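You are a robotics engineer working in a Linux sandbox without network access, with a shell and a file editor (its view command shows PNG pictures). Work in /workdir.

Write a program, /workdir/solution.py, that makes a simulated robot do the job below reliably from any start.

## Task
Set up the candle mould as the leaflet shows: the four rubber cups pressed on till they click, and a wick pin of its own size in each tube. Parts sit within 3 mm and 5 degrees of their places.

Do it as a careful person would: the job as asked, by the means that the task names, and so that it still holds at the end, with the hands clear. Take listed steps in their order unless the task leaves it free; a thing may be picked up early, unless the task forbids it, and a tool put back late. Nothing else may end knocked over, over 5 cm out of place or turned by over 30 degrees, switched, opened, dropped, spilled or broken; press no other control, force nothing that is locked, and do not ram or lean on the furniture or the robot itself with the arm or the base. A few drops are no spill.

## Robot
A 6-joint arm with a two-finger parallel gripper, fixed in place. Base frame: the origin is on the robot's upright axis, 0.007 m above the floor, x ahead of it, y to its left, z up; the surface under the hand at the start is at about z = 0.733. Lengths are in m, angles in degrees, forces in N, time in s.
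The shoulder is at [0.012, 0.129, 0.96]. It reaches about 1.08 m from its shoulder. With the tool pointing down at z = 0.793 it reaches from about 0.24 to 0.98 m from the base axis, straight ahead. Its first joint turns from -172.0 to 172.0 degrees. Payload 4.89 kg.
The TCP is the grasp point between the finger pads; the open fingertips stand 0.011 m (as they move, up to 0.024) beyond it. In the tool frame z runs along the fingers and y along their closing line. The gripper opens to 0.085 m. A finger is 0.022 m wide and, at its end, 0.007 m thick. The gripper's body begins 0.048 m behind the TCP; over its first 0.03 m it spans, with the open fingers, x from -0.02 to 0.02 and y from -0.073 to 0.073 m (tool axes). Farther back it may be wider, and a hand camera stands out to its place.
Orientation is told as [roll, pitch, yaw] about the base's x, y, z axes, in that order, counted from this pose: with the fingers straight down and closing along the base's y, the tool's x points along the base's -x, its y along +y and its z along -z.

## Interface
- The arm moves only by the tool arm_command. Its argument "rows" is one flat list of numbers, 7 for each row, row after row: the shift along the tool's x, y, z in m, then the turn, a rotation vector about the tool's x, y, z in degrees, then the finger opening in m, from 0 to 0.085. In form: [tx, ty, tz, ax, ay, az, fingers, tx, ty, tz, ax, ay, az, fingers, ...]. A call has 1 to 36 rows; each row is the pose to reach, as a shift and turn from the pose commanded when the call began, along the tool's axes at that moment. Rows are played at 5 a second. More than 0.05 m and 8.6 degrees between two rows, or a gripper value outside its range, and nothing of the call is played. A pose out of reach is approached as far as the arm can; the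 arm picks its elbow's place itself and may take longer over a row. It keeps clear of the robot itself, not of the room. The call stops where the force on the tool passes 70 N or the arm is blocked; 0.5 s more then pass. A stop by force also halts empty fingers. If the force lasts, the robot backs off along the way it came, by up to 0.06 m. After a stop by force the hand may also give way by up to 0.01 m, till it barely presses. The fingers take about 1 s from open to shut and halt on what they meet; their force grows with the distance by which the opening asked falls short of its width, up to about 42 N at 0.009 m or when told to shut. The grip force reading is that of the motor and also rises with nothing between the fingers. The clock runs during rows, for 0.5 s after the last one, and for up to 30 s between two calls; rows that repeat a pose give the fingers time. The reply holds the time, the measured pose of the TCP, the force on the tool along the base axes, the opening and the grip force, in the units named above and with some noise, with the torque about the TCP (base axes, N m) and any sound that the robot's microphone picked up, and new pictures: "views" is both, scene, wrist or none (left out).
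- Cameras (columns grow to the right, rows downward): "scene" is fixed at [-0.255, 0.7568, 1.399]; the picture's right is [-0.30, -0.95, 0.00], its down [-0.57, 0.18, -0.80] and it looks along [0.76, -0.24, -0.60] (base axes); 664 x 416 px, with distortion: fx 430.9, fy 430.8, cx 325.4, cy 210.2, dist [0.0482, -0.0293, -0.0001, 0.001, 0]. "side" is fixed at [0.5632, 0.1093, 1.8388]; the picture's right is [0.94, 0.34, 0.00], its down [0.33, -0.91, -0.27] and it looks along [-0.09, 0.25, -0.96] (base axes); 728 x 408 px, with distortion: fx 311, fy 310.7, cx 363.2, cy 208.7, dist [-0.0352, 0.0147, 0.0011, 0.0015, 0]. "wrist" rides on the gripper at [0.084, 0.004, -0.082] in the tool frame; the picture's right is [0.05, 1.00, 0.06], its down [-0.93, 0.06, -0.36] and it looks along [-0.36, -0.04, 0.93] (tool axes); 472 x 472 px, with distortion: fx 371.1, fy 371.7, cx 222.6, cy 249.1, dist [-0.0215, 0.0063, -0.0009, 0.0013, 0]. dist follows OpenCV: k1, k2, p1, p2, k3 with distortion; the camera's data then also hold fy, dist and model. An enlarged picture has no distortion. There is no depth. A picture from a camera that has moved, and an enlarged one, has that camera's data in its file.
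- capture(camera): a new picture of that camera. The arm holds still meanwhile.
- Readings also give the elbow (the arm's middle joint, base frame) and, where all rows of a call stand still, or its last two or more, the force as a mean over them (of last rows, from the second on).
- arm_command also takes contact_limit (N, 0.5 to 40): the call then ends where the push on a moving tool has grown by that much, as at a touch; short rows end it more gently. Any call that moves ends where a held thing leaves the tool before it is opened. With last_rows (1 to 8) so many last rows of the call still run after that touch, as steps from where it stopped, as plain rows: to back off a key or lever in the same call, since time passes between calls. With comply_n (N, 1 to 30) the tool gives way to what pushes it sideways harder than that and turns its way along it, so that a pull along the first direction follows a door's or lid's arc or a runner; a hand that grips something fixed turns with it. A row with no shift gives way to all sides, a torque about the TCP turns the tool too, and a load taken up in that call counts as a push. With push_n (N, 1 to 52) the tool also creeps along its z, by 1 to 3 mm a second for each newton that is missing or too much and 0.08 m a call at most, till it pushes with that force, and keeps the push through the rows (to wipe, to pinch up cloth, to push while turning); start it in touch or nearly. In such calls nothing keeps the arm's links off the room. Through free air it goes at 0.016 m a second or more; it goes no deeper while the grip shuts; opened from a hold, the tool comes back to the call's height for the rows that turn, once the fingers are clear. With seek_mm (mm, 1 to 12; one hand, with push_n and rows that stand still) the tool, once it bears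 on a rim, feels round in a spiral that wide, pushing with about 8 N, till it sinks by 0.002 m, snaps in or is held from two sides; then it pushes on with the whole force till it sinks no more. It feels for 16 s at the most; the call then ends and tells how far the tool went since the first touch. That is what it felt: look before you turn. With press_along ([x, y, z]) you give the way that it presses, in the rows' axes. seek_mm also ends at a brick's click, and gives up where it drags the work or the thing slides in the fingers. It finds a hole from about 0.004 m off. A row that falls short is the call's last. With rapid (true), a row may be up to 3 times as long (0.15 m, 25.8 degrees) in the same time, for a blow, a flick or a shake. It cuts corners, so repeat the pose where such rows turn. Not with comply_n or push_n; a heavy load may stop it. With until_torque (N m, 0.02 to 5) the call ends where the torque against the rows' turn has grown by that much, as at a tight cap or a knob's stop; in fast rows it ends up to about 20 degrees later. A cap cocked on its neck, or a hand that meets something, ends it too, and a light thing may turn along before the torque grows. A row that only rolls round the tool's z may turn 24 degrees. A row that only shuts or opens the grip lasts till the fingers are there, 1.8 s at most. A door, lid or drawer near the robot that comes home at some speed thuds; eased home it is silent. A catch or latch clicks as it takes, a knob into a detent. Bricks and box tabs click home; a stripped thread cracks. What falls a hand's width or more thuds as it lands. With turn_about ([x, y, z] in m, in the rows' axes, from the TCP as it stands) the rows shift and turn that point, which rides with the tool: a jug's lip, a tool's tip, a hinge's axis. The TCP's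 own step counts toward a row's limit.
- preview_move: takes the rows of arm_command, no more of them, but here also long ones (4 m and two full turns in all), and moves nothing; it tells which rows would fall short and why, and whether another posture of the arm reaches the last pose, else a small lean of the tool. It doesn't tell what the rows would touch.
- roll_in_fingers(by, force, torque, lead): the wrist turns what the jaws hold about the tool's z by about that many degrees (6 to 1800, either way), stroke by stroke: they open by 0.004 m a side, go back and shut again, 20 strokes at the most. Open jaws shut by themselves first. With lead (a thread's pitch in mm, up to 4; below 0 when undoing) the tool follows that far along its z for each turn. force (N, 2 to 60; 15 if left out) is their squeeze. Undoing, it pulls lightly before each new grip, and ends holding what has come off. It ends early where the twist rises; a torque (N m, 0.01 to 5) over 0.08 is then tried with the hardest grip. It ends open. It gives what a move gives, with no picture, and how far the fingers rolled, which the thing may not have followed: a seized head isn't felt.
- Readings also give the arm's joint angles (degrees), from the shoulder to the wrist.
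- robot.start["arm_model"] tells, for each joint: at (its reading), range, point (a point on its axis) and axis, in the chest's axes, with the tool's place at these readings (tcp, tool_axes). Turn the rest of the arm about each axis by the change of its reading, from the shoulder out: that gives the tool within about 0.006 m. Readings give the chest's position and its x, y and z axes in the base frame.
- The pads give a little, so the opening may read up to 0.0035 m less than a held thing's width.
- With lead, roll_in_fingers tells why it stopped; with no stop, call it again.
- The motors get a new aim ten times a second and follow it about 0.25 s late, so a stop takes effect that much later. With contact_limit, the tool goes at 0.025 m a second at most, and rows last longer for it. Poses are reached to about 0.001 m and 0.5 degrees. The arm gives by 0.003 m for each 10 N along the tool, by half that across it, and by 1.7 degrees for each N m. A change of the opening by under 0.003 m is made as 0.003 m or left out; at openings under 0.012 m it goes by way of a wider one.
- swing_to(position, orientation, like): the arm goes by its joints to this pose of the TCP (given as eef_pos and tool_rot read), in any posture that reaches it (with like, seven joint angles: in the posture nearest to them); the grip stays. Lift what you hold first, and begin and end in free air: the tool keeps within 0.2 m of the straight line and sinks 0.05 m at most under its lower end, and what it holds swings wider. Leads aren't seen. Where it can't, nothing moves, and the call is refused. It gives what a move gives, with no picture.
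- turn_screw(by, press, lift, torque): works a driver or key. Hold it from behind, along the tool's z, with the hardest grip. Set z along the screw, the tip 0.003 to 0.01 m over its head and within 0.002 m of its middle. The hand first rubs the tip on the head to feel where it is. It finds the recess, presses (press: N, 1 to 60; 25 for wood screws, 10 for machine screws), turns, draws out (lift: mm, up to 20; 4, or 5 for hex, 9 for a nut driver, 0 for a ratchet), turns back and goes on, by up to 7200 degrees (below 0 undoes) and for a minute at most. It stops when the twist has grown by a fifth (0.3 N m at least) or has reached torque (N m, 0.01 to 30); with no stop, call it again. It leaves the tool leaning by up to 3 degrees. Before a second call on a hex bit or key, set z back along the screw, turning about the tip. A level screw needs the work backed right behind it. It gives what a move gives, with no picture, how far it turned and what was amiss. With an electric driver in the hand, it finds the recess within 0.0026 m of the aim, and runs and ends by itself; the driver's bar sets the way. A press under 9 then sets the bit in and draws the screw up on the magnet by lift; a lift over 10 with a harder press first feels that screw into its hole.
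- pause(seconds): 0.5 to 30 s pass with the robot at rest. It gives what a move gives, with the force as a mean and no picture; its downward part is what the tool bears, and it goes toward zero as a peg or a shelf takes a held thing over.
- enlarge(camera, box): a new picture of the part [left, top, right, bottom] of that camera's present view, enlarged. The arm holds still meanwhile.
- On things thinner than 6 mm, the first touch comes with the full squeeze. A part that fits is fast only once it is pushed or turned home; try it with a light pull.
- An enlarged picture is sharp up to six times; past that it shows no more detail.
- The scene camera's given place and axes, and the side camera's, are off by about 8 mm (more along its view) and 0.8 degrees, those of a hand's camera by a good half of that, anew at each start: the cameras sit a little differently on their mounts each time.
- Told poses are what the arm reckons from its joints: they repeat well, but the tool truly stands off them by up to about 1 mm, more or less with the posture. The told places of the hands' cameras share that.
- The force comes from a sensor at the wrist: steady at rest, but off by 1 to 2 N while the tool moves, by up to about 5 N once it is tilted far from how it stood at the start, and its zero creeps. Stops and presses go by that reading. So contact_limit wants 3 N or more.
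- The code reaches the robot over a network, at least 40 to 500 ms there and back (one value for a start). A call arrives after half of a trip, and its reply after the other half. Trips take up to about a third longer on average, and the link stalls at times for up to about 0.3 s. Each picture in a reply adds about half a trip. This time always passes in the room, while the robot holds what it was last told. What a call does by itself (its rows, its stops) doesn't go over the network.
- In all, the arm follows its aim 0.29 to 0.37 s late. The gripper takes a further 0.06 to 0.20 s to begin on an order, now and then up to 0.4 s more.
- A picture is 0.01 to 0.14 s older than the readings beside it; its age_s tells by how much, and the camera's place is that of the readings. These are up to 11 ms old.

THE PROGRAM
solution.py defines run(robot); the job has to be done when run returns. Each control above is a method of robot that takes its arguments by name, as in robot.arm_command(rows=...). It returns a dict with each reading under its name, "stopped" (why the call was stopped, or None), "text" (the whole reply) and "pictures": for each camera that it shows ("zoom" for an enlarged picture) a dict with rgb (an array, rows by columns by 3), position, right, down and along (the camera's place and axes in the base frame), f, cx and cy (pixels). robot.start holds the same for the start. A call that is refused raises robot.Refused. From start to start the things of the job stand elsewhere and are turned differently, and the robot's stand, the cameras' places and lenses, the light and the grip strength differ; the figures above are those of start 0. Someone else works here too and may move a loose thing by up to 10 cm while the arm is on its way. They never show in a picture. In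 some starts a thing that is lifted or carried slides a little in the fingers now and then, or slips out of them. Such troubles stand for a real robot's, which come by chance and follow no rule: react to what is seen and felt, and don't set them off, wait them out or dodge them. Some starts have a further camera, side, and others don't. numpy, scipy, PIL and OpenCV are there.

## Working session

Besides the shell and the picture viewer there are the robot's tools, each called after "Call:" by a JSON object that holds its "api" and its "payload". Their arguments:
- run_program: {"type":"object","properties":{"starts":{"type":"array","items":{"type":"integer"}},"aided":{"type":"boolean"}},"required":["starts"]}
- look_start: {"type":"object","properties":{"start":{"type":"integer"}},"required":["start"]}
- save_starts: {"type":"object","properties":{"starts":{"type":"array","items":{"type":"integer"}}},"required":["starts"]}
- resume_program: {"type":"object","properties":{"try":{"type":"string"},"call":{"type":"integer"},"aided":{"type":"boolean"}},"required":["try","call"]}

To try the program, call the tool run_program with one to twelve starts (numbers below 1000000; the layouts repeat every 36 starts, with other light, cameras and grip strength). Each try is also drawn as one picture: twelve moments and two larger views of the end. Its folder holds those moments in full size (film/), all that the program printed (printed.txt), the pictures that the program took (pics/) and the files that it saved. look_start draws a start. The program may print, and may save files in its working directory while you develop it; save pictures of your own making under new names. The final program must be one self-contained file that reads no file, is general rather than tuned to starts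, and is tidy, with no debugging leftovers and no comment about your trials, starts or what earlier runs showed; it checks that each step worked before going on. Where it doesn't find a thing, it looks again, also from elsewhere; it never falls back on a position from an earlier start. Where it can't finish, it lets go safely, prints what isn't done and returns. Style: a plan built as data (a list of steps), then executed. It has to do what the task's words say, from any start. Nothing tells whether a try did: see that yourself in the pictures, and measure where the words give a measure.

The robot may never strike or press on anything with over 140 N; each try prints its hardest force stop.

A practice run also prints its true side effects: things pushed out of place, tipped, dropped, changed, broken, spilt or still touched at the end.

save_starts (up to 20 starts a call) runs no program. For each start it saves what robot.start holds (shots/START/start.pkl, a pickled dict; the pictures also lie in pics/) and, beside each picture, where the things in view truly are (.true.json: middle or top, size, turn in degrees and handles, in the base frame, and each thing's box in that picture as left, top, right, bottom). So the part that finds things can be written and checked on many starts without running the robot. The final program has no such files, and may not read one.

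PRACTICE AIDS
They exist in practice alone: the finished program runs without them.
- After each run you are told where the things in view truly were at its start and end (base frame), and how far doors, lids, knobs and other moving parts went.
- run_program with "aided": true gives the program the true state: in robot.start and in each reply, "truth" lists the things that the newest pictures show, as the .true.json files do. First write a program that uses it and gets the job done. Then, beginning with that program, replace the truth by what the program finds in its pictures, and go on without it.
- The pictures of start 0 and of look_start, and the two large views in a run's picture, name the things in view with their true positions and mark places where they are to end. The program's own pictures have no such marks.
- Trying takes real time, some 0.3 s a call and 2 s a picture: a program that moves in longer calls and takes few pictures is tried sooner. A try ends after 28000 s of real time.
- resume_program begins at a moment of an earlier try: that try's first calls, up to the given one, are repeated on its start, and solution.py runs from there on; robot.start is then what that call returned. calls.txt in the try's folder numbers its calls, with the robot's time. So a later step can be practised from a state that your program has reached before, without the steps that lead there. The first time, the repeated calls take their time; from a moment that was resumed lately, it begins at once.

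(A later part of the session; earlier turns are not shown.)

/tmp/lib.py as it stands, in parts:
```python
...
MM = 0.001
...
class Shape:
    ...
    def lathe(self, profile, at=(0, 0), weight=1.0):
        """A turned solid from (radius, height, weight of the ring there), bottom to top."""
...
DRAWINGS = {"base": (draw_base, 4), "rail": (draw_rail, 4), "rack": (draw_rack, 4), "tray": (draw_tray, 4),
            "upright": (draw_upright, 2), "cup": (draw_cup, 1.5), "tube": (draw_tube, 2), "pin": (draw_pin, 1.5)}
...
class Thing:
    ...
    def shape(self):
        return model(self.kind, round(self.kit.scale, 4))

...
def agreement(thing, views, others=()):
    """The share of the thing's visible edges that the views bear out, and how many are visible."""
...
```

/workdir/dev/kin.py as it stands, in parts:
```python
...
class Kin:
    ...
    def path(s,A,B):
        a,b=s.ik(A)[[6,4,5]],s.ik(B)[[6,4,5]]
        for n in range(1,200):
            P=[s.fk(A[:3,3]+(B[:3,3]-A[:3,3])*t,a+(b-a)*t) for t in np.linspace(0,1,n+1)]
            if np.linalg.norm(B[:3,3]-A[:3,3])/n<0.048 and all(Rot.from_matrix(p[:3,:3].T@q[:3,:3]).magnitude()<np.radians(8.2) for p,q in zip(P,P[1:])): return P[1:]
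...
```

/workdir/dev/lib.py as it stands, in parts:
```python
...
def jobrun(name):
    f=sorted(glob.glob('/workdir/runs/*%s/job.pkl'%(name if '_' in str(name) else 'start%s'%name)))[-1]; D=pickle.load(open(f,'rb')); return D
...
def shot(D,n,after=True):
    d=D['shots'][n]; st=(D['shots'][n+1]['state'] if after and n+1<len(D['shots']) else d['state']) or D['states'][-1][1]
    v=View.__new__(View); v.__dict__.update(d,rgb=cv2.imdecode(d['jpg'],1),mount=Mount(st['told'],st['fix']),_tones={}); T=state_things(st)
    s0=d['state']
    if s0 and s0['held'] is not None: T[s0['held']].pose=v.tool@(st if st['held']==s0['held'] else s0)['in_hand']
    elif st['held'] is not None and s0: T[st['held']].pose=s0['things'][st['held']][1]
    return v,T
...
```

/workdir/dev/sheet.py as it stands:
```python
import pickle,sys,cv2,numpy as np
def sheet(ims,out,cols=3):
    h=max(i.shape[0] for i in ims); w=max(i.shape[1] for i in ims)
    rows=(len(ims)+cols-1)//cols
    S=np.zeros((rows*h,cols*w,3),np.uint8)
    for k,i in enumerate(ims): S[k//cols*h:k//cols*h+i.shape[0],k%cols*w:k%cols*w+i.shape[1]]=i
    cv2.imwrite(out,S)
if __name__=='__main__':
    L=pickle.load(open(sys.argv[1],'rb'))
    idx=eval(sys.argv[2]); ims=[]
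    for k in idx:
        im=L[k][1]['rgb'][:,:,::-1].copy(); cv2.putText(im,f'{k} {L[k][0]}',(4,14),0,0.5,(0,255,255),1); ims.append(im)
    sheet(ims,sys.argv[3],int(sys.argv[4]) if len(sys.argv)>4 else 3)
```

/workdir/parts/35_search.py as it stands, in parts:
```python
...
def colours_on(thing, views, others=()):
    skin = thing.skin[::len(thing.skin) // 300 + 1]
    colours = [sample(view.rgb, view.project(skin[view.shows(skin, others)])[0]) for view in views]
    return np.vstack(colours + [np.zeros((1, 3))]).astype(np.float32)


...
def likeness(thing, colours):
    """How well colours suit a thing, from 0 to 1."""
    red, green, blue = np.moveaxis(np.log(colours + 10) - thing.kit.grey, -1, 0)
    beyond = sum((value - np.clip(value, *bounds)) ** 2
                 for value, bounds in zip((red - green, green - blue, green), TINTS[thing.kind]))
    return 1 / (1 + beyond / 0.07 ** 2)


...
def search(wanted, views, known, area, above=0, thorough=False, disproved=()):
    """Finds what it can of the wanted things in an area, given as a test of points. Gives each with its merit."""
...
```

```bash
cd /workdir && cat parts/30_views.py; cat dev/t38.py; cat dev/dg.sh; cat dev/debug.py
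```

```text
# ---------------------------------------------------------------- pictures

def sample(image, pixels):
    """Bilinear values of an image at an array of (column, row)."""
    flat = np.asarray(pixels, np.float32).reshape(-1, 2)
    count = len(flat)
    sheet = np.zeros((count // 1024 + 1, 1024, 2), np.float32)
    sheet.reshape(-1, 2)[:count] = flat
    values = cv2.remap(image, sheet, None, cv2.INTER_LINEAR, borderMode=cv2.BORDER_REPLICATE)
    return values.reshape(-1, *image.shape[2:])[:count].reshape(pixels.shape[:-1] + image.shape[2:])


def stitch(tiles):
    """Joins enlarged pictures from one place: the picture, its focal length and its centre."""
    f = np.mean([tile["f"] for tile in tiles])
    centres = [np.array([tile["cx"], tile["cy"]]) for tile in tiles]
    if len(tiles) == 1:
        return tiles[0]["rgb"], f, centres[0]
    low = np.min([-c / t["f"] for t, c in zip(tiles, centres)], axis=0) * f + 3
    high = np.max([(t["rgb"].shape[1::-1] - c) / t["f"] for t, c in zip(tiles, centres)], axis=0) * f - 3
    size = tuple(int(n) for n in high - low)
    total, weights = 0, 1e-9
    for tile, centre in zip(tiles, centres):
        zoom = f / tile["f"]
        warp = np.column_stack([np.eye(2) * zoom, -low - centre * zoom])
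        fade = np.outer(*(np.bartlett(n) + 1e-3 for n in tile["rgb"].shape[:2])).astype(np.float32)
        fade = cv2.warpAffine(fade, warp, size)[..., None]
        total = total + fade * cv2.warpAffine(tile["rgb"], warp, size, borderMode=cv2.BORDER_REPLICATE)
        weights = weights + fade
    return np.round(total / weights).astype(np.uint8), f, -low


def camera_pose(picture):
    axes = np.column_stack([picture["right"], picture["down"], picture["along"]])
    return pose(Rotation.from_matrix(axes).as_matrix(), picture["position"])


@dataclass
class Mount:
    """The wrist camera's told pose on the tool, and the correction to it."""
    told: np.ndarray
    fix: np.ndarray

    @property
    def true(self):
        return self.told @ self.fix


class View:
    """A picture from the wrist camera, with the pose and opening that the hand had."""

    def __init__(self, tiles, mount, opening):
        self.rgb, self.f, self.centre = stitch(tiles)
        self.told, self.mount, self.opening = camera_pose(tiles[-1]), mount, opening
        self._tones = {}

    @property
    def camera(self):
        return self.told @ self.mount.fix

    @property
    def tool(self):
        return self.told @ inverse(self.mount.told)

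    def project(self, points):
        """Pixels and depths of points in the base frame."""
        local = apply(inverse(self.camera), points)
        depth = np.maximum(local[..., 2], 0.01)
        return local[..., :2] * (self.f / depth[..., None]) + self.centre, depth

    def on_level(self, pixels, height):
        """Where the rays through these pixels meet a level plane."""
        camera = self.camera
        flat = (pixels - self.centre) / self.f
        rays = flat @ camera[:3, :2].T + camera[:3, 2]
        return camera[:3, 3] + rays * (height - camera[2, 3]) / np.minimum(rays[..., 2:], -0.05)

    def frames(self, pixels, border=2):
        limit = np.array(self.rgb.shape[1::-1]) - 1 - border
        return np.all((pixels >= border) & (pixels <= limit), axis=-1)

    def shows(self, points, others=()):
        """Which points lie in the picture, hidden neither by the fingers nor by the other things."""
        bodies = [(hand_shape(round(self.opening, 3)), self.tool)] + [(o.shape, o.pose) for o in others]
        return self.frames(self.project(points)[0]) & in_sight(points, self.camera[:3, 3], bodies)

    def tones(self, blur, pixels):
        """The blurred picture's colours at some pixels, lifted so that noise in the dark has little contrast."""
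        if blur not in self._tones:
            self._tones[blur] = cv2.GaussianBlur(self.rgb.astype(np.uint16) * 256, (0, 0), blur)
        return sample(self._tones[blur], pixels) / np.float32(256) + 40


def in_sight(points, eye, bodies, margin=0.4 * MM):
    """Which points none of the bodies, given as (shape, pose), hides from the eye."""
    seen = np.ones(len(points), bool)
    rays = unit(points - eye)
    for shape, T in bodies:
        to_body = apply(T, shape.middle) - eye
        miss = to_body @ to_body - (rays @ to_body) ** 2
        near = seen & (miss < (shape.radius + 2 * MM) ** 2)
        if near.any():
            back = inverse(T)
            seen[near] = ~shape.hides(apply(back, points[near]), apply(back, eye), margin)
    return seen


class EdgeMatch:
    """A thing's edges in one view, each with the picture's nearest steps of colour."""

    TAPS = 12
    CLEAR_STEP = 0.05
    NOISE = 0.5 * MM

    def __init__(self, view, thing, others, reach, offset=np.zeros(3)):
        self.view, self.thing = view, thing
        edges = thing.shape.outline(apply(inverse(thing.pose), view.camera[:3, 3]))
        points = apply(thing.pose, edges[:, :3])
        edges = edges[view.frames(view.project(points)[0]) if thing.kind == "pads" else
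                      view.shows(points, [other for other in others if other is not thing])]
        points = apply(thing.pose, edges[:, :3]) + offset
        pixels, depth = view.project(points)
        ahead = view.project(points + edges[:, 3:6] @ thing.pose[:3, :3].T * MM)[0] - pixels
        self.points = edges[:, :3] / thing.shape.mm
        self.pixel_size = view.project(thing.middle)[1] / view.f
        self.weight = edges[:, 6] * np.linalg.norm(ahead, axis=1) * depth / view.f / MM
        self.origin, along = pixels, unit(ahead)
        self.normal = along[:, ::-1] * (-1, 1)
        stride = max(0.6, reach / self.pixel_size / self.TAPS)
        taps = np.arange(-self.TAPS - 2, self.TAPS + 3) * stride
        probe = pixels[:, None] + taps[:, None] * self.normal[:, None]
        blur = 0.7 if stride < 1.4 else 1.5 if stride < 3 else 3
        aside = max(1.2, 0.4 * MM / self.pixel_size) * along[:, None]
        self._find_steps(sum(view.tones(blur, probe + k * aside) for k in (-1, 0, 1)) / 3, stride)

    def _find_steps(self, profile, stride):
        change = profile[:, 2:] - profile[:, :-2]
        step = np.linalg.norm(change, axis=-1)
        contrast = np.linalg.norm(change / profile[:, 1:-1], axis=-1)[:, 1:-1]
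        before, here, after = step[:, :-2], step[:, 1:-1], step[:, 2:]
        peaks = np.where((here > before) & (here >= after), contrast, 0)
        fine = np.clip((after - before) / np.maximum(4 * here - 2 * before - 2 * after, 1e-9), -0.5, 0.5)
        best = np.argsort(-peaks, axis=1)[:, :4]
        self.steps = (best - self.TAPS + np.take_along_axis(fine, best, 1)) * stride * self.pixel_size
        peaks = np.take_along_axis(peaks, best, 1) ** 2
        self.clarity = peaks / (peaks + self.CLEAR_STEP ** 2)

    def compare(self, tolerance, offset=np.zeros(3)):
        """The edge points, their misses (m) from the likeliest steps, and how far those are trusted."""
        points = apply(self.thing.pose, self.points * self.thing.shape.mm) + offset
        moved = np.sum((self.view.project(points)[0] - self.origin) * self.normal, axis=1)
        misses = self.steps - (moved * self.pixel_size)[:, None]
        trust = self.clarity / (1 + (misses / max(tolerance, 1.2 * self.pixel_size)) ** 2) ** 2
        pick = np.arange(len(points)), trust.argmax(1)
        return points, misses[pick], trust[pick]

    def directions(self, points):
        """For each edge point, how its miss shrinks with a shift of the point."""
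        camera = self.view.camera
        local = apply(inverse(camera), points)
        inward = -np.sum(self.normal * local[:, :2], axis=1) / local[:, 2]
        gain = self.view.f * self.pixel_size / local[:, 2:]
        return np.column_stack([self.normal, inward]) * gain @ camera[:3, :3].T

    def equations(self, tolerance, pivot=np.eye(4), offset=np.zeros(3)):
        """Rows, weights and misses for changes of the mount, the scale, the thing's pose and the view's place."""
        points, misses, trust = self.compare(tolerance, offset)
        push, camera = self.directions(points), self.view.camera
        local, sideways = apply(inverse(camera), points), push @ camera[:3, :3]
        rows = np.column_stack([-sideways, -np.cross(local, sideways),
                                np.sum(push * (points - self.thing.pose[:3, 3]), axis=1),
                                push @ pivot[:3, :3], np.cross(points - pivot[:3, 3], push) @ pivot[:3, :3], push])
        return rows, trust * self.weight / (self.NOISE ** 2 + self.pixel_size ** 2), misses


def agreement(thing, views, others=(), rivals=()):
    """The share of the thing's visible edges that the views bear out, and how many are visible.

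    Edges that lie on the image of a rival don't count for it.
    """
    found = visible = 1e-9
    for view in views:
        match = EdgeMatch(view, thing, others, 1.5 * MM)
        offset = np.zeros(3)
        for tolerance in (1.2 * MM, 0.8 * MM, 0.6 * MM):
            points, misses, trust = match.compare(tolerance, offset)
            rows = match.directions(points)
            pull = rows.T * trust * match.weight
            offset += np.linalg.solve(pull @ rows + 2 * np.eye(3), pull @ misses - 2 * offset)
        points, _, trust = match.compare(0.6 * MM, offset)
        eye = view.camera[:3, 3]
        own = in_sight(2 * points - eye, eye, [(rival.shape, rival.pose) for rival in rivals], 2 * MM)
        found += trust * own @ match.weight
        visible += match.weight.sum()
    return found / (visible + 5), visible


POSTURE_ERROR = 0.35 * MM
ENOUGH_EDGES = 40


def fit(things, views, others, reaches, slack, pivot=None, kit=None):
    """Moves the things, as one body, till their edges lie on those in the views.

    reaches: how far (mm) edges are sought, round by round. slack: how far the pose may be off, in mm
    and degrees along and about the pivot's axes. The arm's reckoning differs a little between
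    postures, so each view but the last may shift. With a kit, its scale and the camera's mount are
    fitted as well, with the open finger pads as a gauge.
    """
    mount = views[0].mount
    pivot = pose(place=things[0].middle) if pivot is None else pivot
    common = np.r_[4 * MM, 4 * MM, 8 * MM, [0.008] * 3, 0.03] if kit else np.full(7, 1e-9)
    spread = np.r_[common, np.multiply(slack[:3], MM), np.radians(slack[3:]), [POSTURE_ERROR] * 3 * len(views)]
    if not kit:
        spread[-3:] = 1e-9
    total = np.zeros(len(spread))
    offsets = total[13:].reshape(-1, 3)
    for reach in np.multiply(reaches, MM):
        matches = [(j, EdgeMatch(view, thing, others, reach, offsets[j]))
                   for thing in things for j, view in enumerate(views)]
        pads = [EdgeMatch(view, Thing("pads", view.tool, kit), (), reach) for view in views[-3:] if kit]
        for tolerance in reach * np.array([0.9, 0.7, 0.5, 0.4]):
            stiffness, pull = np.eye(len(spread)), -total / spread
            terms = [(np.r_[:13, 13 + 3 * j:16 + 3 * j], *match.equations(tolerance, pivot, offsets[j]))
                     for j, match in matches]
            for columns, rows, weights, misses in terms + [(np.r_[:6], *m.equations(tolerance)) for m in pads]:
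                rows = rows[:, :len(columns)] * spread[columns]
                stiffness[np.ix_(columns, columns)] += rows.T * weights @ rows
                pull[columns] += rows.T * weights @ misses
            change = np.linalg.solve(stiffness, pull) * spread
            total += change
            move = pivot @ pose(Rotation.from_rotvec(change[10:13]).as_matrix(), change[7:10]) @ inverse(pivot)
            for thing in things:
                thing.pose = move @ thing.pose
            if kit:
                mount.fix = mount.fix @ pose(Rotation.from_rotvec(change[3:6]).as_matrix(), change[:3])
                kit.scale *= 1 + change[6]


def best_fit(thing, starts, views, others, reaches, slack, pivot=None):
    """Fits a thing from further starting poses as long as the views bear out none of them very well."""
    others = [other for other in others if other is not thing]
    best = agreement(thing, views, others)[0]
    for start in starts:
        if best > 0.7:
            break
        guess = thing.at(start)
        fit([guess], views, others, reaches, slack, pivot)
        share, visible = agreement(guess, views, others)
        if share > max(best + 0.04, 0.55) and visible > ENOUGH_EDGES:
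            best, thing.pose = share, guess.pose


exec(open('dev/lib.py').read())
import re
for f in sorted(glob.glob('runs/0[1234]*/out.txt')):
    L=open(f).read().split('\n'); D=None
    for i,l in enumerate(L):
        m=re.search(r"SETBACK the (.*) (didn't get to its place|has slipped).*call (\d+)",l)
        if not m or any('TESTDROP' in x for x in L[max(0,i-8):i]): continue
        try: D=D or jobrun(f.split('/')[1])
        except Exception: continue
        sh=[d for d in D['shots'] if d['state'] and d['state']['calls']<=int(m[3])][-1]; st=sh['state']; tool=sh['told']@inverse(st['told'])
        nxt=[re.search(r'inspect %s\[(.*?)\]/(\d+)'%m[1],x) for x in L[i:] if '!' not in x]; nxt=[x for x in nxt if x]
        p=np.array(nxt[0][1].split(),float) if nxt else np.full(3,np.nan)
        print(f[5:17],m[1],m[2][:6],'height %.0f'%((tool[2,3]-st['kit'][1])/MM),'edge %.0f'%(cv2.pointPolygonTest(st['tabletop'],tuple(tool[:2,3]),True)/MM),'went %.0f'%(np.linalg.norm(p[:2]-tool[:2,3])/MM),'thud' if any('thud' in x for x in L[i-4:i+3]) else '')
# digest of a run
for d in /workdir/runs/$1*; do echo "## $(basename $d) $(tail -1 $d/printed.txt | cut -c1-150) takes $(grep -c ' take ' $d/out.txt) snaps $(grep -c 'heard snap' $d/out.txt) seeks $(grep -c 'press (8' $d/out.txt) $(tail -1 $d/out.txt)"
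awk '/==/{s=$0; sub(/.*== /,"",s); sub(/fit the /,"",s); sub(/ mm call.*/,"",s)} /TESTDROP|FORCE|SETBACK|STOP|GONE|NUDGE|DOUBT|NOT in|thud|Error|^ *[0-9]+ search.*(cup|pin|tube|upright)|search 0|inspect.*!|mould.*!/{ if(s!=p) print "  -- " s; p=s; print substr($0,1,130)}' $d/out.txt | head -${2:-25}; done


# ---- dev logging
import sys,pickle,time,os,traceback
_LOG=open('out.txt','w',buffering=1); _S={}; _VIEWS=[]
np.set_printoptions(suppress=True,linewidth=200,legacy='1.25')
def say(*a): print('%4.0f'%_S['job'].arm.reading['time_s'] if 'job' in _S else '',*a,file=_LOG)
def _r(v,k=1000,n=1): return '['+' '.join('%g'%(x+0) for x in (np.asarray(v)*k).round(n))+']'
def _d(A,B,c,R=np.eye(3)): return '%s%s'%(_r((apply(B,c)-apply(A,c))@R),_r(rotation_vector(B[:3,:3]@A[:3,:3].T)@R,1))
def _t(t): return '%s%s/%.0f'%(t.kind,_r(t.middle,1,3),angle_between(t.axis,Z))
def wrap(cls,name):
    def deco(f):
        old=getattr(cls,name) if cls else globals()[name]
        def new(*a,**k): return f(old,*a,**k)
        setattr(cls,name,new) if cls else globals().__setitem__(name,new)
    return deco
def _state():
    j=_S['job']; b=j.bench
    if not b.kit: return None
    ix=lambda t:b.things.index(t) if t in b.things else None
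    return dict(fix=j.arm.mount.fix,told=j.arm.mount.told,kit=(b.kit.scale,b.kit.level,b.kit.grey),things=[(t.kind,t.pose.copy()) for t in b.things],mould=[ix(t) for t in b.mould],missing=[t.kind for t in b.missing],held=ix(b.held),in_hand=b.in_hand,
      fitted={tuple(s):ix(t) for s,t in j.fitted.items()},tabletop=b.tabletop,calls=_S['calls'],asked=j.arm.asked)
@wrap(Job,'__init__')
def _(old,self,robot): old(self,robot); _S['job']=self
@wrap(Arm,'_view')
def _(old,self,boxes):
    v=old(self,boxes); v.n=len(_VIEWS)
    _VIEWS.append(dict(jpg=cv2.imencode('.jpg',v.rgb,[1,95,cv2.IMWRITE_JPEG_SAMPLING_FACTOR,cv2.IMWRITE_JPEG_SAMPLING_FACTOR_444])[1],f=v.f,centre=v.centre,told=v.told,opening=v.opening,n=v.n,state=_state(),truth=_S.get('truth'),by=[f.name for f in traceback.extract_stack() if f.name not in('new','_')][-3:-1])); return v
@wrap(None,'borne_out')
def _(old,thing,views,others):
    r=old(thing,views,others); s,n=agreement(thing,views,others); _S.setdefault('bo',[]).append('v%s:%.2f/%.0f%s'%(views[-1].n,s,n,'' if r else '!')); return r
@wrap(None,'in_doubt')
def _(old,thing,views,others):
    r=old(thing,views,others)
    _S.setdefault('bo',[]).append('v%d:%.2f/%.0f'%(views[-1].n,*agreement(thing,views,others)))
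    if r: say('  DOUBT',_t(thing),'v%d:%.2f/%.0f'%(views[-1].n,*agreement(thing,views,others)))
    return r
@wrap(None,'belied')
def _(old,thing,views,others):
    r=old(thing,views,others)
    if r: say('  GONE',_t(thing),'%.2f/%.0f'%agreement(thing,views,others))
    return r
def _bo(): return ' '.join(_S.pop('bo',[]))
_N={'oak upright':'upright','holed rail':'rail','slim pewter tube':'slim tube','stout pewter tube':'stout tube','slim wick pin':'slim pin','stout wick pin':'stout pin','rubber cup':'cup','candle mould base':'base'}
def _tr(t):
    c=[o for o in _S.get('truth') or () if _N[o['name']]==t.kind]
    if not c: return ''
    o=min(c,key=lambda o:np.linalg.norm(t.middle-o['centre'])); return 'true%s/%.0f'%(_r(o['centre']-t.middle,n=0),o['tilt']-angle_between(t.axis,Z))
@wrap(None,'search')
def _(old,wanted,*a,**k):
    t0=time.process_time(); n=len(wanted); r=old(wanted,*a,**k); say('search %d/%d %.0fs v%d-%d'%(len(r),n,time.process_time()-t0,a[0][0].n,a[0][-1].n),*['%s:%.2f'%(_t(t),m) for t,m in r.items() if m<SURE or n<4]); return r
@wrap(Bench,'inspect')
def _(old,self,t):
    P=t.pose.copy(); r=old(self,t); say('inspect',_t(t),_r(t.middle-apply(P,t.shape.middle)),' '.join(_bo().split()[-2:]),_tr(t)); return r
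@wrap(Bench,'follow_mould')
def _(old,self,views,reach,about):
    b=self.mould[0]; P=b.pose.copy(); r=old(self,views,reach,about); sh,w=np.transpose([agreement(t,views,self.things) for t in self.mould])
    say('  mould',_d(P,b.pose,apply(inverse(P),about),P[:3,:3]).split('][')[0]+']','v%d:%.2f/%.0f'%(views[-1].n,np.average(sh,weights=w),w.sum()),'' if r else '!'); return r
@wrap(Job,'take')
def _(old,self,m,views):
    t=m.thing; say('take cost %.1f hold %d tilt %.0f>%.0f open +%.0f'%(m.cost,HOLDS[t.kind].index(m.hold),angle_between((t.pose@m.grip)[:3,2],-Z),angle_between((m.goal@m.grip)[:3,2],-Z),(m.opening-m.width)/MM),'call',_S['calls']); return old(self,m,views)
@wrap(Job,'nudge')
def _(old,self,t): say('NUDGE',_t(t),'call',_S['calls']); return old(self,t)
@wrap(Job,'see_held')
def _(old,self,view):
    b=self.bench; P=b.in_hand.copy(); r=old(self,view); say('  held',_r((apply(b.in_hand@inverse(P),Z*.016)-Z*.016)[::2]),'%.1f'%rotation_vector(b.in_hand[:3,:3]@P[:3,:3].T)[1],'w%.1f/%.0fN'%((self.arm.opening-self.move.width)/MM,self.arm.reading['gripper_force']),_bo(),_tr(b.held)); return r
@wrap(Job,'in_place')
def _(old,self,part,seat):
    r=old(self,part,seat)
    if self.off_seat(part,seat)>.03: return r
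    say('  in_place' if r else '  NOT in place',*seat,_d(nearest_spin(part,self.seat_pose(seat)),part.pose,part.shape.middle,self.bench.mould[0].pose[:3,:3]),_bo(),_tr(part)); return r
@wrap(Arm,'lower')
def _(old,self,goal,*a,**k):
    r=old(self,goal,*a,**k); say('  lower short %.1f'%((self.tool[2,3]-goal[2,3])/MM),'' if r else 'touch'); return r
@wrap(Arm,'press')
def _(old,self,*a,**k):
    p=self.tool[:3,3]; old(self,*a,**k); say('  press',a,_r(self.tool[:3,3]-p),self.reading['force'],str(self.reading['stopped']).split(': ')[-1].split(';')[0][:70])
@wrap(Bench,'travel')
def _(old,self,goal):
    r=old(self,goal)
    if not r and not self.arm.reading['stopped']: say('  STOP short',_d(goal,self.arm.tool,0*Z),self.arm.reading['joint angles'],self.arm.reading['text'][:200].split('time_s')[0])
    return r
@wrap(Setback,'__init__')
def _(old,self,*a): old(self,*a); say('SETBACK',*a,_bo(),'call',_S['calls'])
class _Robot:
    def __init__(self,robot): self._r=robot; self.start=robot.start; self.Refused=robot.Refused; _S['calls']=0
    def __getattr__(self,name):
        def call(**k):
            _S['calls']+=1; r=getattr(self._r,name)(**k)
            if r.get('pictures'): _S['truth']=r.get('truth')
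            if name=='arm_command' and 'push_n' not in k and 'contact_limit' not in k and any(k['rows'][-7:-1]):
                _S['fmax']=max(_S.get('fmax',0),np.linalg.norm(r['force']))
                if np.linalg.norm(r['force'])>7: say('  FORCE',r['force'],r['tool_rot'],'call',_S['calls'])
            if r.get('heard'): say('  heard',r['heard'])
            if r.get('stopped') and 'push_n' not in k and not('contact_limit' in k and 'left' not in r['stopped']): say('  STOP',r['stopped'].split(';')[0][11:90])
            return r
        return call
_run=run; _STATES=[]
def _step(step):
    def action(job,*a):
        say('==',step.title,'call',_S['calls']); _STATES.append((step.title,_state())); step.action(job,*a)
    return step._replace(action=action)
def restore(job,st):
    b=job.bench; job.arm.mount.fix=st['fix']; job.arm.mount.told=st['told']; job.arm.asked=st['asked']; b.kit=Kit(*st['kit']); b.things=[Thing(k,P,b.kit) for k,P in st['things']]
    b.mould=[b.things[i] for i in st['mould']]; b.missing=b.new(*st['missing']); b.tabletop=st['tabletop']; job.fitted={Seat(*s):b.things[i] for s,i in st['fitted'].items()}
def run(robot):
    global PLAN
    R=_Robot(robot)
    if 'RESUME' in globals():
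        start,st=RESUME; now=robot.start; R.start=start
        def again(job): job.arm.reading=now if 'eef_pos' in now else R.pause(seconds=.5); restore(job,st)
        PLAN=[Step('restore',again)]+PLAN
    PLAN=[_step(s) for s in PLAN]
    try: _run(R)
    except BaseException: say(traceback.format_exc()); raise
    finally:
        import resource; say('END fmax %.1f cpu %.0f mem %.0f'%(_S.get('fmax',0),time.process_time(),resource.getrusage(0).ru_maxrss/1e3)); _STATES.append(('end',_state()))
        pickle.dump(dict(shots=_VIEWS,states=_STATES,start=R.start),open('job.pkl','wb'))
```

```bash
cd /workdir && sed -i "s/np.array(nxt\[0\]\[1\].split(),float)/np.array(nxt[0][1].replace(',',' ').split(),float)/" dev/t38.py && timeout 550 python3 dev/t38.py
```

```text
015_start43/ cup didn't height 103 edge 203 went 59 thud
017_start43/ stout pin didn't height 215 edge 115 went 165 thud
017_start43/ stout pin has sl height 204 edge 159 went 116 
019_start53/ upright didn't height 159 edge 217 went nan 
019_start74/ slim tube didn't height 154 edge 152 went 47 
021_start62/ stout pin has sl height 209 edge 184 went 201 
021_start62/ stout pin has sl height 208 edge 185 went 201 
027_start82/ slim tube didn't height 94 edge 339 went 37 
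028_start83/ rail didn't height 103 edge 296 went 26 
028_start83/ rail didn't height 110 edge 312 went 39 
028_start83/ slim pin didn't height 104 edge 219 went 360 thud
028_start86/ rail didn't height 101 edge 278 went 27 
028_start86/ stout tube didn't height 266 edge 76 went 7 thud
030_start88/ cup didn't height 67 edge 112 went 66 
031_start94/ upright didn't height 242 edge 169 went 102 thud
036_start109 cup has sl height 66 edge 168 went 421 
041_start113 stout pin didn't height 196 edge 113 went 111 thud
```

```bash
cd /workdir && sed -n '/stout pin at +29/,$p' runs/041_start113/out.txt | cut -c1-170 | head -90; cat dev/lib.py; cat dev/v.py
```

```text
 798 == fit the stout pin at +29 mm call 469
 805 inspect stout pin[0.965 0.137 0.743]/68 [-0.1 0 -1.1] v124:0.80/176 v125:0.81/176 
 805 take cost 4.6 hold 0 tilt 12>60 open +32 call 473
 811   lower short 0.2 
 816   held [0.1 0] -0.3 w-0.1/20N v126:0.85/178 v127:0.89/144 
 816   heard thud
 816   STOP row 10: the held thing left the tool
 818   held [0 0] 0.0 w-4.1/0N  
 818 SETBACK the stout pin didn't get to its place  call 481
 818   heard thud, thud
 832 search 0/1 3s v129-131
 869 search 0/1 20s v132-146
 906 search 1/1 4s v147-150 stout pin[0.378 1.118 0.746]/85:0.19
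 924 inspect stout pin[0.378 1.121 0.744]/85 [0.1 2.4 -2.1] v151:0.09/179! 
 924 search 1/1 4s v147-150 stout pin[0.304 1.045 0.748]/88:0.16
 933 inspect stout pin[0.306 1.046 0.744]/82 [1.9 1.3 -4.2] v153:0.08/185! 
 933 search 1/1 4s v147-150 stout pin[0.324 1.109 0.747]/85:0.16
 949 inspect stout pin[0.323 1.111 0.744]/85 [-1.5 2.4 -3.2] v155:0.08/178! 
 971 search 1/1 5s v157-160 stout pin[0.889 0.248 0.768]/0:0.22
 983 inspect stout pin[0.889 0.248 0.767]/0 [0.4 0 -0.7] v161:0.66/109 v162:0.61/109 
 989 inspect stout pin[0.889 0.248 0.768]/0 [-0.3 0.1 0.2] v163:0.72/100 v164:0.55/100 
 989 take cost 0.5 hold 0 tilt 0>0 open +14 call 637
 997   lower short -0.0 
1002   held [0 0] 0.0 w-5.7/0N v165:0.64/110 
1005 SETBACK the stout pin didn't come with the hand  call 645
1010 inspect stout pin[0.889 0.248 0.768]/0 [-0.1 0.3 0] v167:0.71/100 v168:0.56/100 
1010 take cost 0.5 hold 0 tilt 0>0 open +14 call 649
1017   lower short -0.0 
1021   held [0 0] 0.0 w-4.1/0N v169:0.64/110 
1024 SETBACK the stout pin didn't come with the hand  call 657
1030 inspect stout pin[0.889 0.247 0.768]/0 [0.5 -0.7 0.4] v171:0.66/109 v172:0.63/111 
1030 take cost 0.5 hold 0 tilt 0>0 open +14 call 661
1041   lower short 0.6 
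1045   held [0 0] 0.0 w-5.3/0N v173:0.63/109 
1048 SETBACK the stout pin didn't come with the hand  call 670
1054 inspect stout pin[0.889 0.248 0.767]/0 [-0.3 0.1 0] v175:0.69/101 v176:0.55/99 
1054 NUDGE stout pin[0.889 0.248 0.767]/0 call 674
1054 SETBACK the stout pin can't be taken where it lies  call 674
1060 inspect stout pin[0.889 0.247 0.768]/0 [0.2 -0.8 0.5] v177:0.65/109 v178:0.61/109 
1060 take cost 0.5 hold 0 tilt 0>0 open +14 call 678
1072   lower short 0.4 
1076   held [0 0] 0.0 w-4.8/0N v179:0.63/109 
1079 SETBACK the stout pin didn't come with the hand  call 687
1086 inspect stout pin[0.889 0.248 0.767]/0 [0.2 0.5 0] v181:0.70/101 v182:0.55/100 
1086 take cost 0.5 hold 0 tilt 0>0 open +22 call 691
1092   lower short 0.5 
1096   held [0 0] 0.0 w-4.6/0N v183:0.65/110 
1099 SETBACK the stout pin didn't come with the hand  call 699
1101 END fmax 4.1 cpu 138 mem 650
import os
os.environ['OPENBLAS_NUM_THREADS']='1'
import pickle,sys,json,time,glob
sys.path.insert(0,'/workdir/dev')
from sheet import sheet
for _f in sorted(glob.glob('/workdir/parts/*.py')): exec(compile(open(_f).read(),_f,'exec'))
cv2.setNumThreads(1)
np.set_printoptions(suppress=True,linewidth=170,legacy='1.25')
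def toolpose(r): return pose(Rotation.from_euler('xyz',r['tool_rot'],degrees=True).as_matrix()@np.diag([-1.,1,-1]),r['eef_pos'])
def load(path):
    D=pickle.load(open(path,'rb')); st=D['start']; w=st['pictures']['wrist']
    m=Mount(inverse(toolpose(st))@camera_pose(w),pose())
    if 'views' in D:
        V=[]
        for n,d in D['views']:
            v=View.__new__(View); v.__dict__.update(d,mount=m,_tones={}); V.append((n,v))
        return st,m,V
    V=[];L=D['log'];i=0
    while i<len(L):
        n=4 if L[i][0] in('survey','cal','tray','rack') else 2 if L[i][0]=='fing' else 1
        V.append((L[i][0],View([l[1] for l in L[i:i+n]],m,L[i][3]['grip_width']))); i+=n
    return st,m,V
def draw(view,things,others=(),crop=None,size=472,colour=(255,255,0)):
    im=view.rgb[:,:,::-1].copy(); lo=np.zeros(2); k=size/max(im.shape[:2])
    if crop is not None:
        uv=view.project(crop.skin)[0]; c=(uv.min(0)+uv.max(0))/2; h=(uv.max(0)-uv.min(0)).max()*0.7; lo=c-h; k=size/(2*h)
    im=cv2.warpAffine(im,np.column_stack([np.eye(2)*k,-lo*k]),(size,size),flags=cv2.INTER_CUBIC)
    for t in things:
        e=t.shape.outline(apply(inverse(t.pose),view.camera[:3,3])); P=apply(t.pose,e[:,:3])
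        if t.kind!='pads': P=P[view.shows(P,[o for o in others if o is not t])]
        for u in (view.project(P)[0]-lo)*k: cv2.circle(im,tuple(int(round(x*16)) for x in u),8,colour,-1,cv2.LINE_AA,4)
    return im
NAMES={'candle mould base':'base','oak upright':'upright','holed rail':'rail','slim pewter tube':'slim tube','stout pewter tube':'stout tube','slim wick pin':'slim pin','stout wick pin':'stout pin','rubber cup':'cup'}
SURVEYS=sorted(glob.glob('/workdir/runs/00[46]_*/log.pkl')+glob.glob('/workdir/runs/01[345]_*/log.pkl'))
def scene(s):
    f=[f for f in SURVEYS if f.split('/')[3].split('start')[1]==str(s)][-1]; st,m,V=load(f)
    m.fix,sc,lv,grey,T=pickle.load(open(f.replace('log.pkl','things.pkl'),'rb')); kit=Kit(sc,lv,grey)
    return st,V,[Thing(k,P,kit) for k,P in T]
def jobrun(name):
    f=sorted(glob.glob('/workdir/runs/*%s/job.pkl'%(name if '_' in str(name) else 'start%s'%name)))[-1]; D=pickle.load(open(f,'rb')); return D
def state_things(st):
    kit=Kit(*st['kit']); return [Thing(k,P,kit) for k,P in st['things']]
def shot(D,n,after=True):
    d=D['shots'][n]; st=(D['shots'][n+1]['state'] if after and n+1<len(D['shots']) else d['state']) or D['states'][-1][1]
    v=View.__new__(View); v.__dict__.update(d,rgb=cv2.imdecode(d['jpg'],1),mount=Mount(st['told'],st['fix']),_tones={}); T=state_things(st)
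    s0=d['state']
    if s0 and s0['held'] is not None: T[s0['held']].pose=v.tool@(st if st['held']==s0['held'] else s0)['in_hand']
    elif st['held'] is not None and s0: T[st['held']].pose=s0['things'][st['held']][1]
    return v,T
def fakejob(D,st):
    class R: start=D['start']; Refused=KeyError
    job=Job(R); b=job.bench; job.arm.mount.fix=st['fix']; b.kit=Kit(*st['kit']); b.things=[Thing(k,P,b.kit) for k,P in st['things']]
    b.mould=[b.things[i] for i in st['mould']]; b.missing=b.new(*st['missing']); b.tabletop=st['tabletop']; job.fitted={Seat(*s):b.things[i] for s,i in st['fitted'].items()}
    return job
def mv(m): return '%.1f/h%d/%.0f>%.0f/o%.0f/to%.0f'%(m.cost,HOLDS[m.thing.kind].index(m.hold),angle_between((m.thing.pose@m.grip)[:3,2],-Z),angle_between((m.goal@m.grip)[:3,2],-Z),(m.opening-m.width)/MM,angle_between(m.goal[:3,2],Z)) if m.thing else 'NONE'
exec(open('dev/lib.py').read())
ims=[]; size=int(os.environ.get('S',300))
for a in sys.argv[1:]:
    name,ns=a.split(':'); D=jobrun(name)
    for n in ns.split(','):
        v,T=shot(D,int(n.strip('r'))); im=draw(v,[] if 'r' in n else T,T,size=size); cv2.putText(im,'%s:%s %s'%(name,n,v.by[0]),(4,14),0,.45,(0,255,255)); ims.append(im)
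sheet(ims,'v/x.png',min(len(ims),1500//size))
```

```bash
cd /workdir && S=370 python3 dev/v.py "041_start113:161,161r,162r,165r" && cat parts/20_kit.py && grep -l 'pin\[[^]]*\]/0:' runs/*/out.txt
```

```text
# ---------------------------------------------------------------- the kit and the hand

STUDS = (-81, -29, 29, 81)
SOCKETS = (-122, 122)
RACK_HOLES = (-104, -35.6, 32.6, 101)
BORE = {"slim": 10.3, "stout": 15.3}
ROUND = ("cup", "tube", "pin")
OPEN = 0.085


def draw_socket(shape, x, inner, outer, zs):
    for side in (-1, 1):
        shape.box((x + side * inner[0], x + side * outer[0]), (-outer[1], outer[1]), zs)
        shape.box((x - outer[0], x + outer[0]), (side * inner[1], side * outer[1]), zs)
    for (a, b), z, weight in ((inner, zs[1], 1), (outer, zs[1], 1), (outer, zs[0], 0.3)):
        shape.rectangle((x - a, x + a), (-b, b), z, weight)


def draw_base(shape):
    shape.box((-139.4, 139.4), (-44.6, 44.6), (0, 11.7), top=0.3, foot=0.1)
    for x in SOCKETS:
        draw_socket(shape, x, (7.6, 25.55), (11.7, 29.5), (11.7, 32))
    shape.step = 1.2
    for x in STUDS:
        shape.lathe([(3.6, 11.7, 0.3), (3.6, 16.9, 1), (3, 18.65, 1)], at=(x, 0))


def draw_cup(shape, state=None):
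    shape.lathe([(11, 0, 1), (11, 16, 1)])
    shape.ring(8.4, 16)
    shape.ring(4.6, 0)
    if state == "squeezed":
        shape.flatten(0.75)


def draw_upright(shape):
    shape.box((-24.8, 24.8), (-6.8, 6.8), (0, 90), sides=1, foot=1)
    shape.box((-11.9, 11.9), (-6.9, 6.9), (90, 108), top=0.3, sides=1)
    shape.box((-10, 10), (-6.9, 6.9), (108, 110), top=1)
    for side in (-1, 1):
        shape.rectangle((side * 11.9, side * 24.8), (-6.8, 6.8), 90)


def draw_rail(shape):
    shape.box((-140, 140), (-26, 26), (0, 12), top=1, sides=1, foot=1)
    shape.step = 2.5
    for x in SOCKETS:
        shape.rectangle((x - 7.6, x + 7.6), (-12.6, 12.6), 12)
    for x, size in zip(STUDS, ("slim", "stout", "stout", "slim")):
        shape.ring(BORE[size] + 1.5, 12, at=(x, 0))


def draw_tube(shape, size):
    body, collar, neck = BORE[size] + np.array([0.7, 4.7, 1.5])
    shape.lathe([(3, 0, 1), (body, 28, 0), (body, 92, 0.3), (collar, 92, 1), (collar, 95, 1),
                 (neck, 95, 0.3), (neck, 112, 1)])
    shape.ring(BORE[size], 112)


def draw_pin(shape, size):
    lead, plug, disc = BORE[size] + np.array([-3, -1, 1.7])
    shape.lathe([(1.5, 0, 0.1), (1.5, 33, 0), (lead, 33, 1), (plug, 36, 0), (plug, 40, 0.3), (disc, 40, 1),
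                 (disc, 43, 1), (6, 43, 0.3), (6, 59, 0.5), (4, 61, 1)])


def draw_rack(shape):
    shape.box((-142, 142), (-80, 80), (0, 8), top=1, foot=0.3)
    shape.box((-132, 132), (26, 76), (8, 48.5), top=1, sides=1, foot=0.3)
    shape.box((-132, 132), (-59.5, -29.5), (8, 42), top=1, sides=1, foot=0.3)
    for x, radius in zip(RACK_HOLES, (12, 12, 17, 17)):
        shape.ring(radius, 48.5, at=(x, 51))
        shape.ring(2.4, 42, 0.5, at=(x, -44.5))


def draw_tray(shape):
    shape.box((-139, 139), (-110, 110), (0, 8))
    corners = (-139, 50), (-139, -110), (139, -110), (139, 50)
    for (a, b), (z, weight) in product(zip(corners, corners[1:]), ((8, 1), (0, 0.3))):
        shape.line((*a, z), (*b, z), weight)
    for x in (-70, 70):
        draw_socket(shape, x, (26, 8), (30, 12), (8, 24))
        shape.box((x, x * 9 / 7), (50, 105), (8, 16))


def draw_leaflet(shape):
    shape.box((-210, 210), (-13, 297), (0, 2))
    shape.line((-210, 0, 2), (210, 0, 2))
    for x in (-210, 210):
        shape.line((x, 0, 2), (x, 130, 2), 2)


def draw_pads(shape):
    """The edges of the wide open finger pads that the wrist camera sees, in the tool frame."""
    for inner, seam, outer in np.outer((-1, 1), (42.7, 44.3, 49.35)):
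        for x, y in ((11, inner), (11, seam), (11, outer), (-11, inner)):
            shape.line((x, y, -24), (x, y, 3.4))
        shape.line((-6, inner, 11.4), (6, inner, 11.4))
        shape.line((-11, inner, -26.1), (11, inner, -26.1))
        shape.line((11, inner, -26.1), (11, outer, -26.1))
        shape.box((-11, 11), (inner, outer), (-26.1, 11.4))


DRAWINGS = {"base": (draw_base, 4), "rail": (draw_rail, 4), "rack": (draw_rack, 4), "tray": (draw_tray, 4),
            "upright": (draw_upright, 2), "cup": (draw_cup, 1.5), "tube": (draw_tube, 2), "pin": (draw_pin, 1.5),
            "leaflet": (draw_leaflet, 6), "pads": (draw_pads, 1.5)}


@lru_cache(maxsize=64)
def model(kind, scale):
    """The shape of a kind of thing, such as "cup" or "slim pin", standing on its origin."""
    *size, family = kind.split()
    draw, step = DRAWINGS[family]
    shape = Shape(scale, step)
    draw(shape, *size)
    return shape


@dataclass
class Kit:
    """What all things share: their size against the drawings, the table's height and the look of grey."""
    scale: float
    level: float
    grey: np.ndarray = None


@dataclass(eq=False)
class Thing:
    kind: str
    pose: np.ndarray
    kit: Kit

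    @property
    def family(self):
        return self.kind.split()[-1]

    @property
    def shape(self):
        return model(self.kind, 1 if self.kind in ("leaflet", "pads") else round(self.kit.scale, 4))

    @property
    def large(self):
        return self.shape.radius > 0.1

    @property
    def middle(self):
        return apply(self.pose, self.shape.middle)

    @property
    def skin(self):
        return apply(self.pose, self.shape.skin)

    @property
    def axis(self):
        return self.pose[:3, 2]

    def at(self, T):
        return Thing(self.kind, T, self.kit)

    def distance(self, points):
        return self.shape.distance(apply(inverse(self.pose), points))

    def point(self, x, y, z):
        """Where a point of the drawing (mm) is in the base frame."""
        return apply(self.pose, np.multiply((x, y, z), self.shape.mm))


# A finger as boxes (mm): half the width, the thickness, and from where to where behind the tip.
FINGER = ((11, 7, 0, 38), (7.5, 13.7, 6, 40), (13, 22, 39, 46), (15, 30, 44, 62), (15, 38, 62, 78))
# Behind the fingers (mm, tool frame): the linkage, the barrel, the plug, the camera and its bracket.
BODY = (((-19, 19), (-70, 70), (-105, -55)), ((-39, 39), (-39, 39), (-190, -103)), ((-54, -29), (-17, 17), (-126, -84)),
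        ((62, 105), (-22, 22), (-123, -80)), ((38, 64), (-8, 8), (-126, -106)))


def tip_reach(opening):
    """How far the fingertips stand beyond the TCP; they swing forward as they shut."""
    return np.sqrt(0.0575 ** 2 - (opening / 2 - 0.0055) ** 2) - 0.033


@lru_cache(maxsize=None)
def hand_shape(opening):
    shape, half, tip = Shape(), opening / 2 / MM, tip_reach(opening) / MM
    for side in (-1, 1):
        for width, thickness, start, end in FINGER:
            shape.box((-width, width), (side * half, side * (half + thickness)), (tip - end, tip - start))
    shape.box((-19, 19), (-half, half), (-56, -50))
    return shape


@lru_cache(maxsize=None)
def hand_body():
    """Points on the gripper's body and on its camera, in the tool frame."""
    shape = Shape(scale=3)
    for box in BODY:
        shape.box(*np.divide(box, 3))
    return shape.skin


runs/041_start113/out.txt
```

View /workdir/v/x.png

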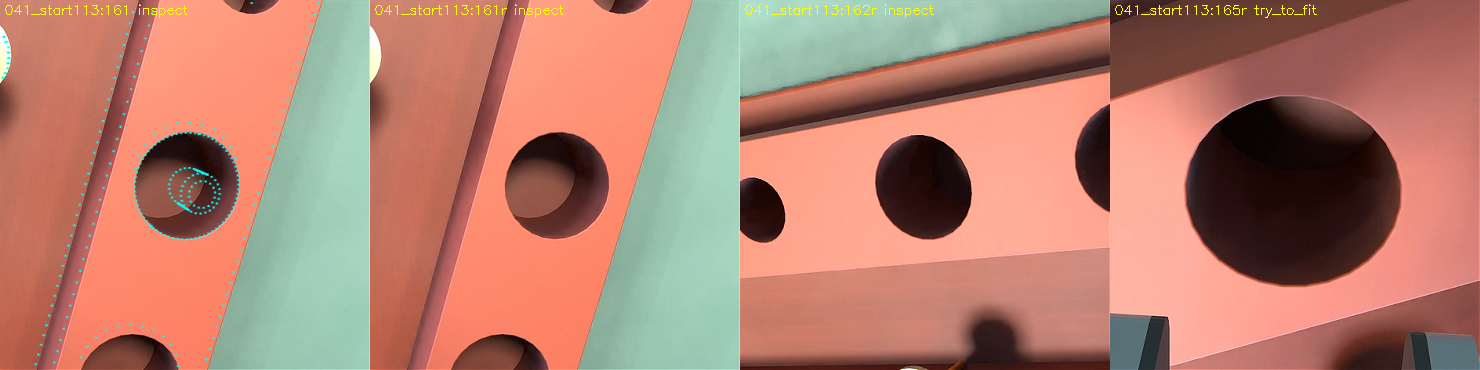

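```bash
cd /workdir && cat > dev/t39.py <<'EOF'
exec(open('dev/lib.py').read())
import re
def draw_knob(shape): shape.lathe([(6, 43, 0.3), (6, 59, 0.5), (4, 61, 1)])
DRAWINGS['knob']=(draw_knob,1.5)
for f in sorted(glob.glob('runs/0[34]*/out.txt')):
    name=f.split('/')[1]
    if not os.path.exists(f.replace('out.txt','job.pkl')): continue
    D=None; out=[]
    for l in open(f):
        m=re.search(r'inspect (\w+ pin)\[(.*?)\]/(\d+) .*? v(\d+):\S+ v(\d+):(\S+)',l)
        if not m or int(m[3])>15 or '!' in l: continue
        D=D or jobrun(name)
        p=np.array(m[2].replace(',',' ').split(),float)
        try:
            v1,_=shot(D,int(m[4])); v2,T=shot(D,int(m[5]))
        except Exception as e: continue
        t=min([t for t in T if t.kind==m[1]],key=lambda t:np.linalg.norm(t.middle-p))
        if np.linalg.norm(t.middle-p)>.003 or p[2]>t.kit.level+0.08: continue
        O=[o for o in T if o is not t]; k=Thing('knob',t.pose,t.kit)
        out.append('%s h%.0f k%.2f c%.2f'%(m[1][:2],(p[2]-t.kit.level)/MM,agreement(k,[v1,v2],O)[0],likeness(t,colours_on(t,[v1,v2],O)).mean()))
    print(name,' | '.join(out),flush=True)
EOF
timeout 570 python3 dev/t39.py
```

```text
030_start87 
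030_start88 
030_start89 sl h38 k0.81 c0.82
030_start90 
031_start91 sl h40 k0.75 c0.96
031_start92 
031_start93 
031_start94 
032_start95 st h39 k0.77 c0.85
032_start96 
032_start97 st h39 k0.69 c0.94 | sl h40 k0.77 c0.90
032_start98 
033_start100 
033_start101 sl h40 k0.66 c0.96
033_start130 
033_start99 sl h39 k0.82 c0.95
034_start130 
035_start130 
036_start108 
036_start109 
036_start110 
036_start111 sl h38 k0.78 c0.92
037_start102 
037_start103 
037_start104 
037_start108 
039_start104 
040_start105 st h40 k0.74 c0.93
040_start106 
040_start107 
040_start112 
041_start113 st h36 k0.14 c0.26 | st h37 k0.14 c0.42 | st h37 k0.13 c0.42 | st h37 k0.19 c0.12 | st h36 k0.16 c0.45 | st h37 k0.20 c0.11 | st h36 k0.13 c0.43
041_start114 
041_start115 
041_start116 st h39 k0.77 c0.83
```

```bash
cd /workdir && cat > dev/t39.py <<'EOF'
exec(open('dev/lib.py').read())
import re
def draw_knob(shape): shape.lathe([(6, 43, 0.3), (6, 59, 0.5), (4, 61, 1)])
DRAWINGS['knob']=(draw_knob,1.5)
R=[]
for f in sorted(glob.glob('runs/0[34]*/out.txt')):
    name=f.split('/')[1]
    if not os.path.exists(f.replace('out.txt','job.pkl')): continue
    D=None
    for l in open(f):
        m=re.search(r'inspect (\w+ pin)\[(.*?)\]/(\d+) .*? v(\d+):\S+ v(\d+):(\S+)',l)
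        if not m or '!' in l: continue
        D=D or jobrun(name)
        p=np.array(m[2].replace(',',' ').split(),float)
        try:
            v1,_=shot(D,int(m[4])); v2,T=shot(D,int(m[5]))
        except Exception as e: continue
        t=min([t for t in T if t.kind==m[1]],key=lambda t:np.linalg.norm(t.middle-p))
        if np.linalg.norm(t.middle-p)>.003: continue
        k=Thing('knob',t.pose,t.kit)
        R.append((*agreement(k,[v1,v2],T),name,m[1],int(m[3]),round((p[2]-t.kit.level)/MM),m[4]))
R.sort()
print(len(R))
for r in R[:24]: print('%.2f/%.0f'%r[:2],*r[2:])
print(np.percentile([r[0] for r in R],[5,25,50,75]))
EOF
timeout 570 python3 dev/t39.py
```

```text
326
0.00/0 030_start87 slim pin 0 119 130
0.00/0 030_start87 slim pin 0 119 142
0.00/0 030_start87 slim pin 74 8 125
0.00/0 030_start87 slim pin 74 8 137
0.00/0 030_start87 slim pin 110 14 132
0.00/0 030_start87 slim pin 110 14 16
0.00/0 030_start87 stout pin 0 119 116
0.00/0 030_start87 stout pin 0 119 123
0.00/0 030_start87 stout pin 68 11 111
0.00/0 030_start87 stout pin 68 11 118
0.00/0 030_start88 slim pin 0 115 168
0.00/0 030_start88 slim pin 0 115 180
0.00/0 030_start88 slim pin 74 8 163
0.00/0 030_start88 slim pin 74 8 175
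0.00/0 030_start88 slim pin 110 14 170
0.00/0 030_start88 slim pin 110 21 148
0.00/0 030_start88 slim pin 110 21 158
0.00/0 030_start88 stout pin 0 115 134
0.00/0 030_start88 stout pin 0 115 146
0.00/0 030_start88 stout pin 68 11 129
0.00/0 030_start88 stout pin 68 11 141
0.00/0 030_start88 stout pin 124 19 136
0.00/0 030_start89 slim pin 0 117 123
0.00/0 030_start89 slim pin 0 118 135
[0. 0. 0. 0.]
```

```bash
cd /workdir && sed -i "s/agreement(k,\[v1,v2\],T)/agreement(k,[v1,v2],[o for o in T if o is not t])/; s/if not m or '!' in l: continue/if not m or '!' in l or int(m[3])>18: continue/" dev/t39.py && timeout 570 python3 dev/t39.py
```

```text
146
0.13/74 041_start113 stout pin 0 37 167
0.13/75 041_start113 stout pin 0 36 181
0.14/74 041_start113 stout pin 0 37 163
0.14/80 041_start113 stout pin 0 36 161
0.16/75 041_start113 stout pin 0 36 175
0.19/80 041_start113 stout pin 0 37 171
0.20/80 041_start113 stout pin 0 37 177
0.37/72 032_start97 stout pin 0 120 153
0.64/75 041_start114 slim pin 0 119 133
0.65/75 040_start106 slim pin 0 118 150
0.65/74 031_start93 slim pin 0 116 134
0.66/75 031_start92 slim pin 0 116 138
0.66/73 041_start115 slim pin 0 115 145
0.66/77 033_start101 slim pin 4 40 118
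0.66/73 036_start109 slim pin 0 125 160
0.66/73 033_start101 slim pin 0 123 123
0.67/73 041_start115 slim pin 0 116 133
0.67/74 036_start109 stout pin 0 125 141
0.68/73 033_start101 slim pin 0 123 135
0.68/75 040_start106 slim pin 0 118 138
0.68/74 037_start102 slim pin 0 119 133
0.68/74 041_start116 slim pin 0 119 123
0.69/75 036_start110 slim pin 0 118 135
0.69/80 036_start110 slim pin 0 117 147
[0.43820654 0.71341355 0.7633938  0.81407946]
```

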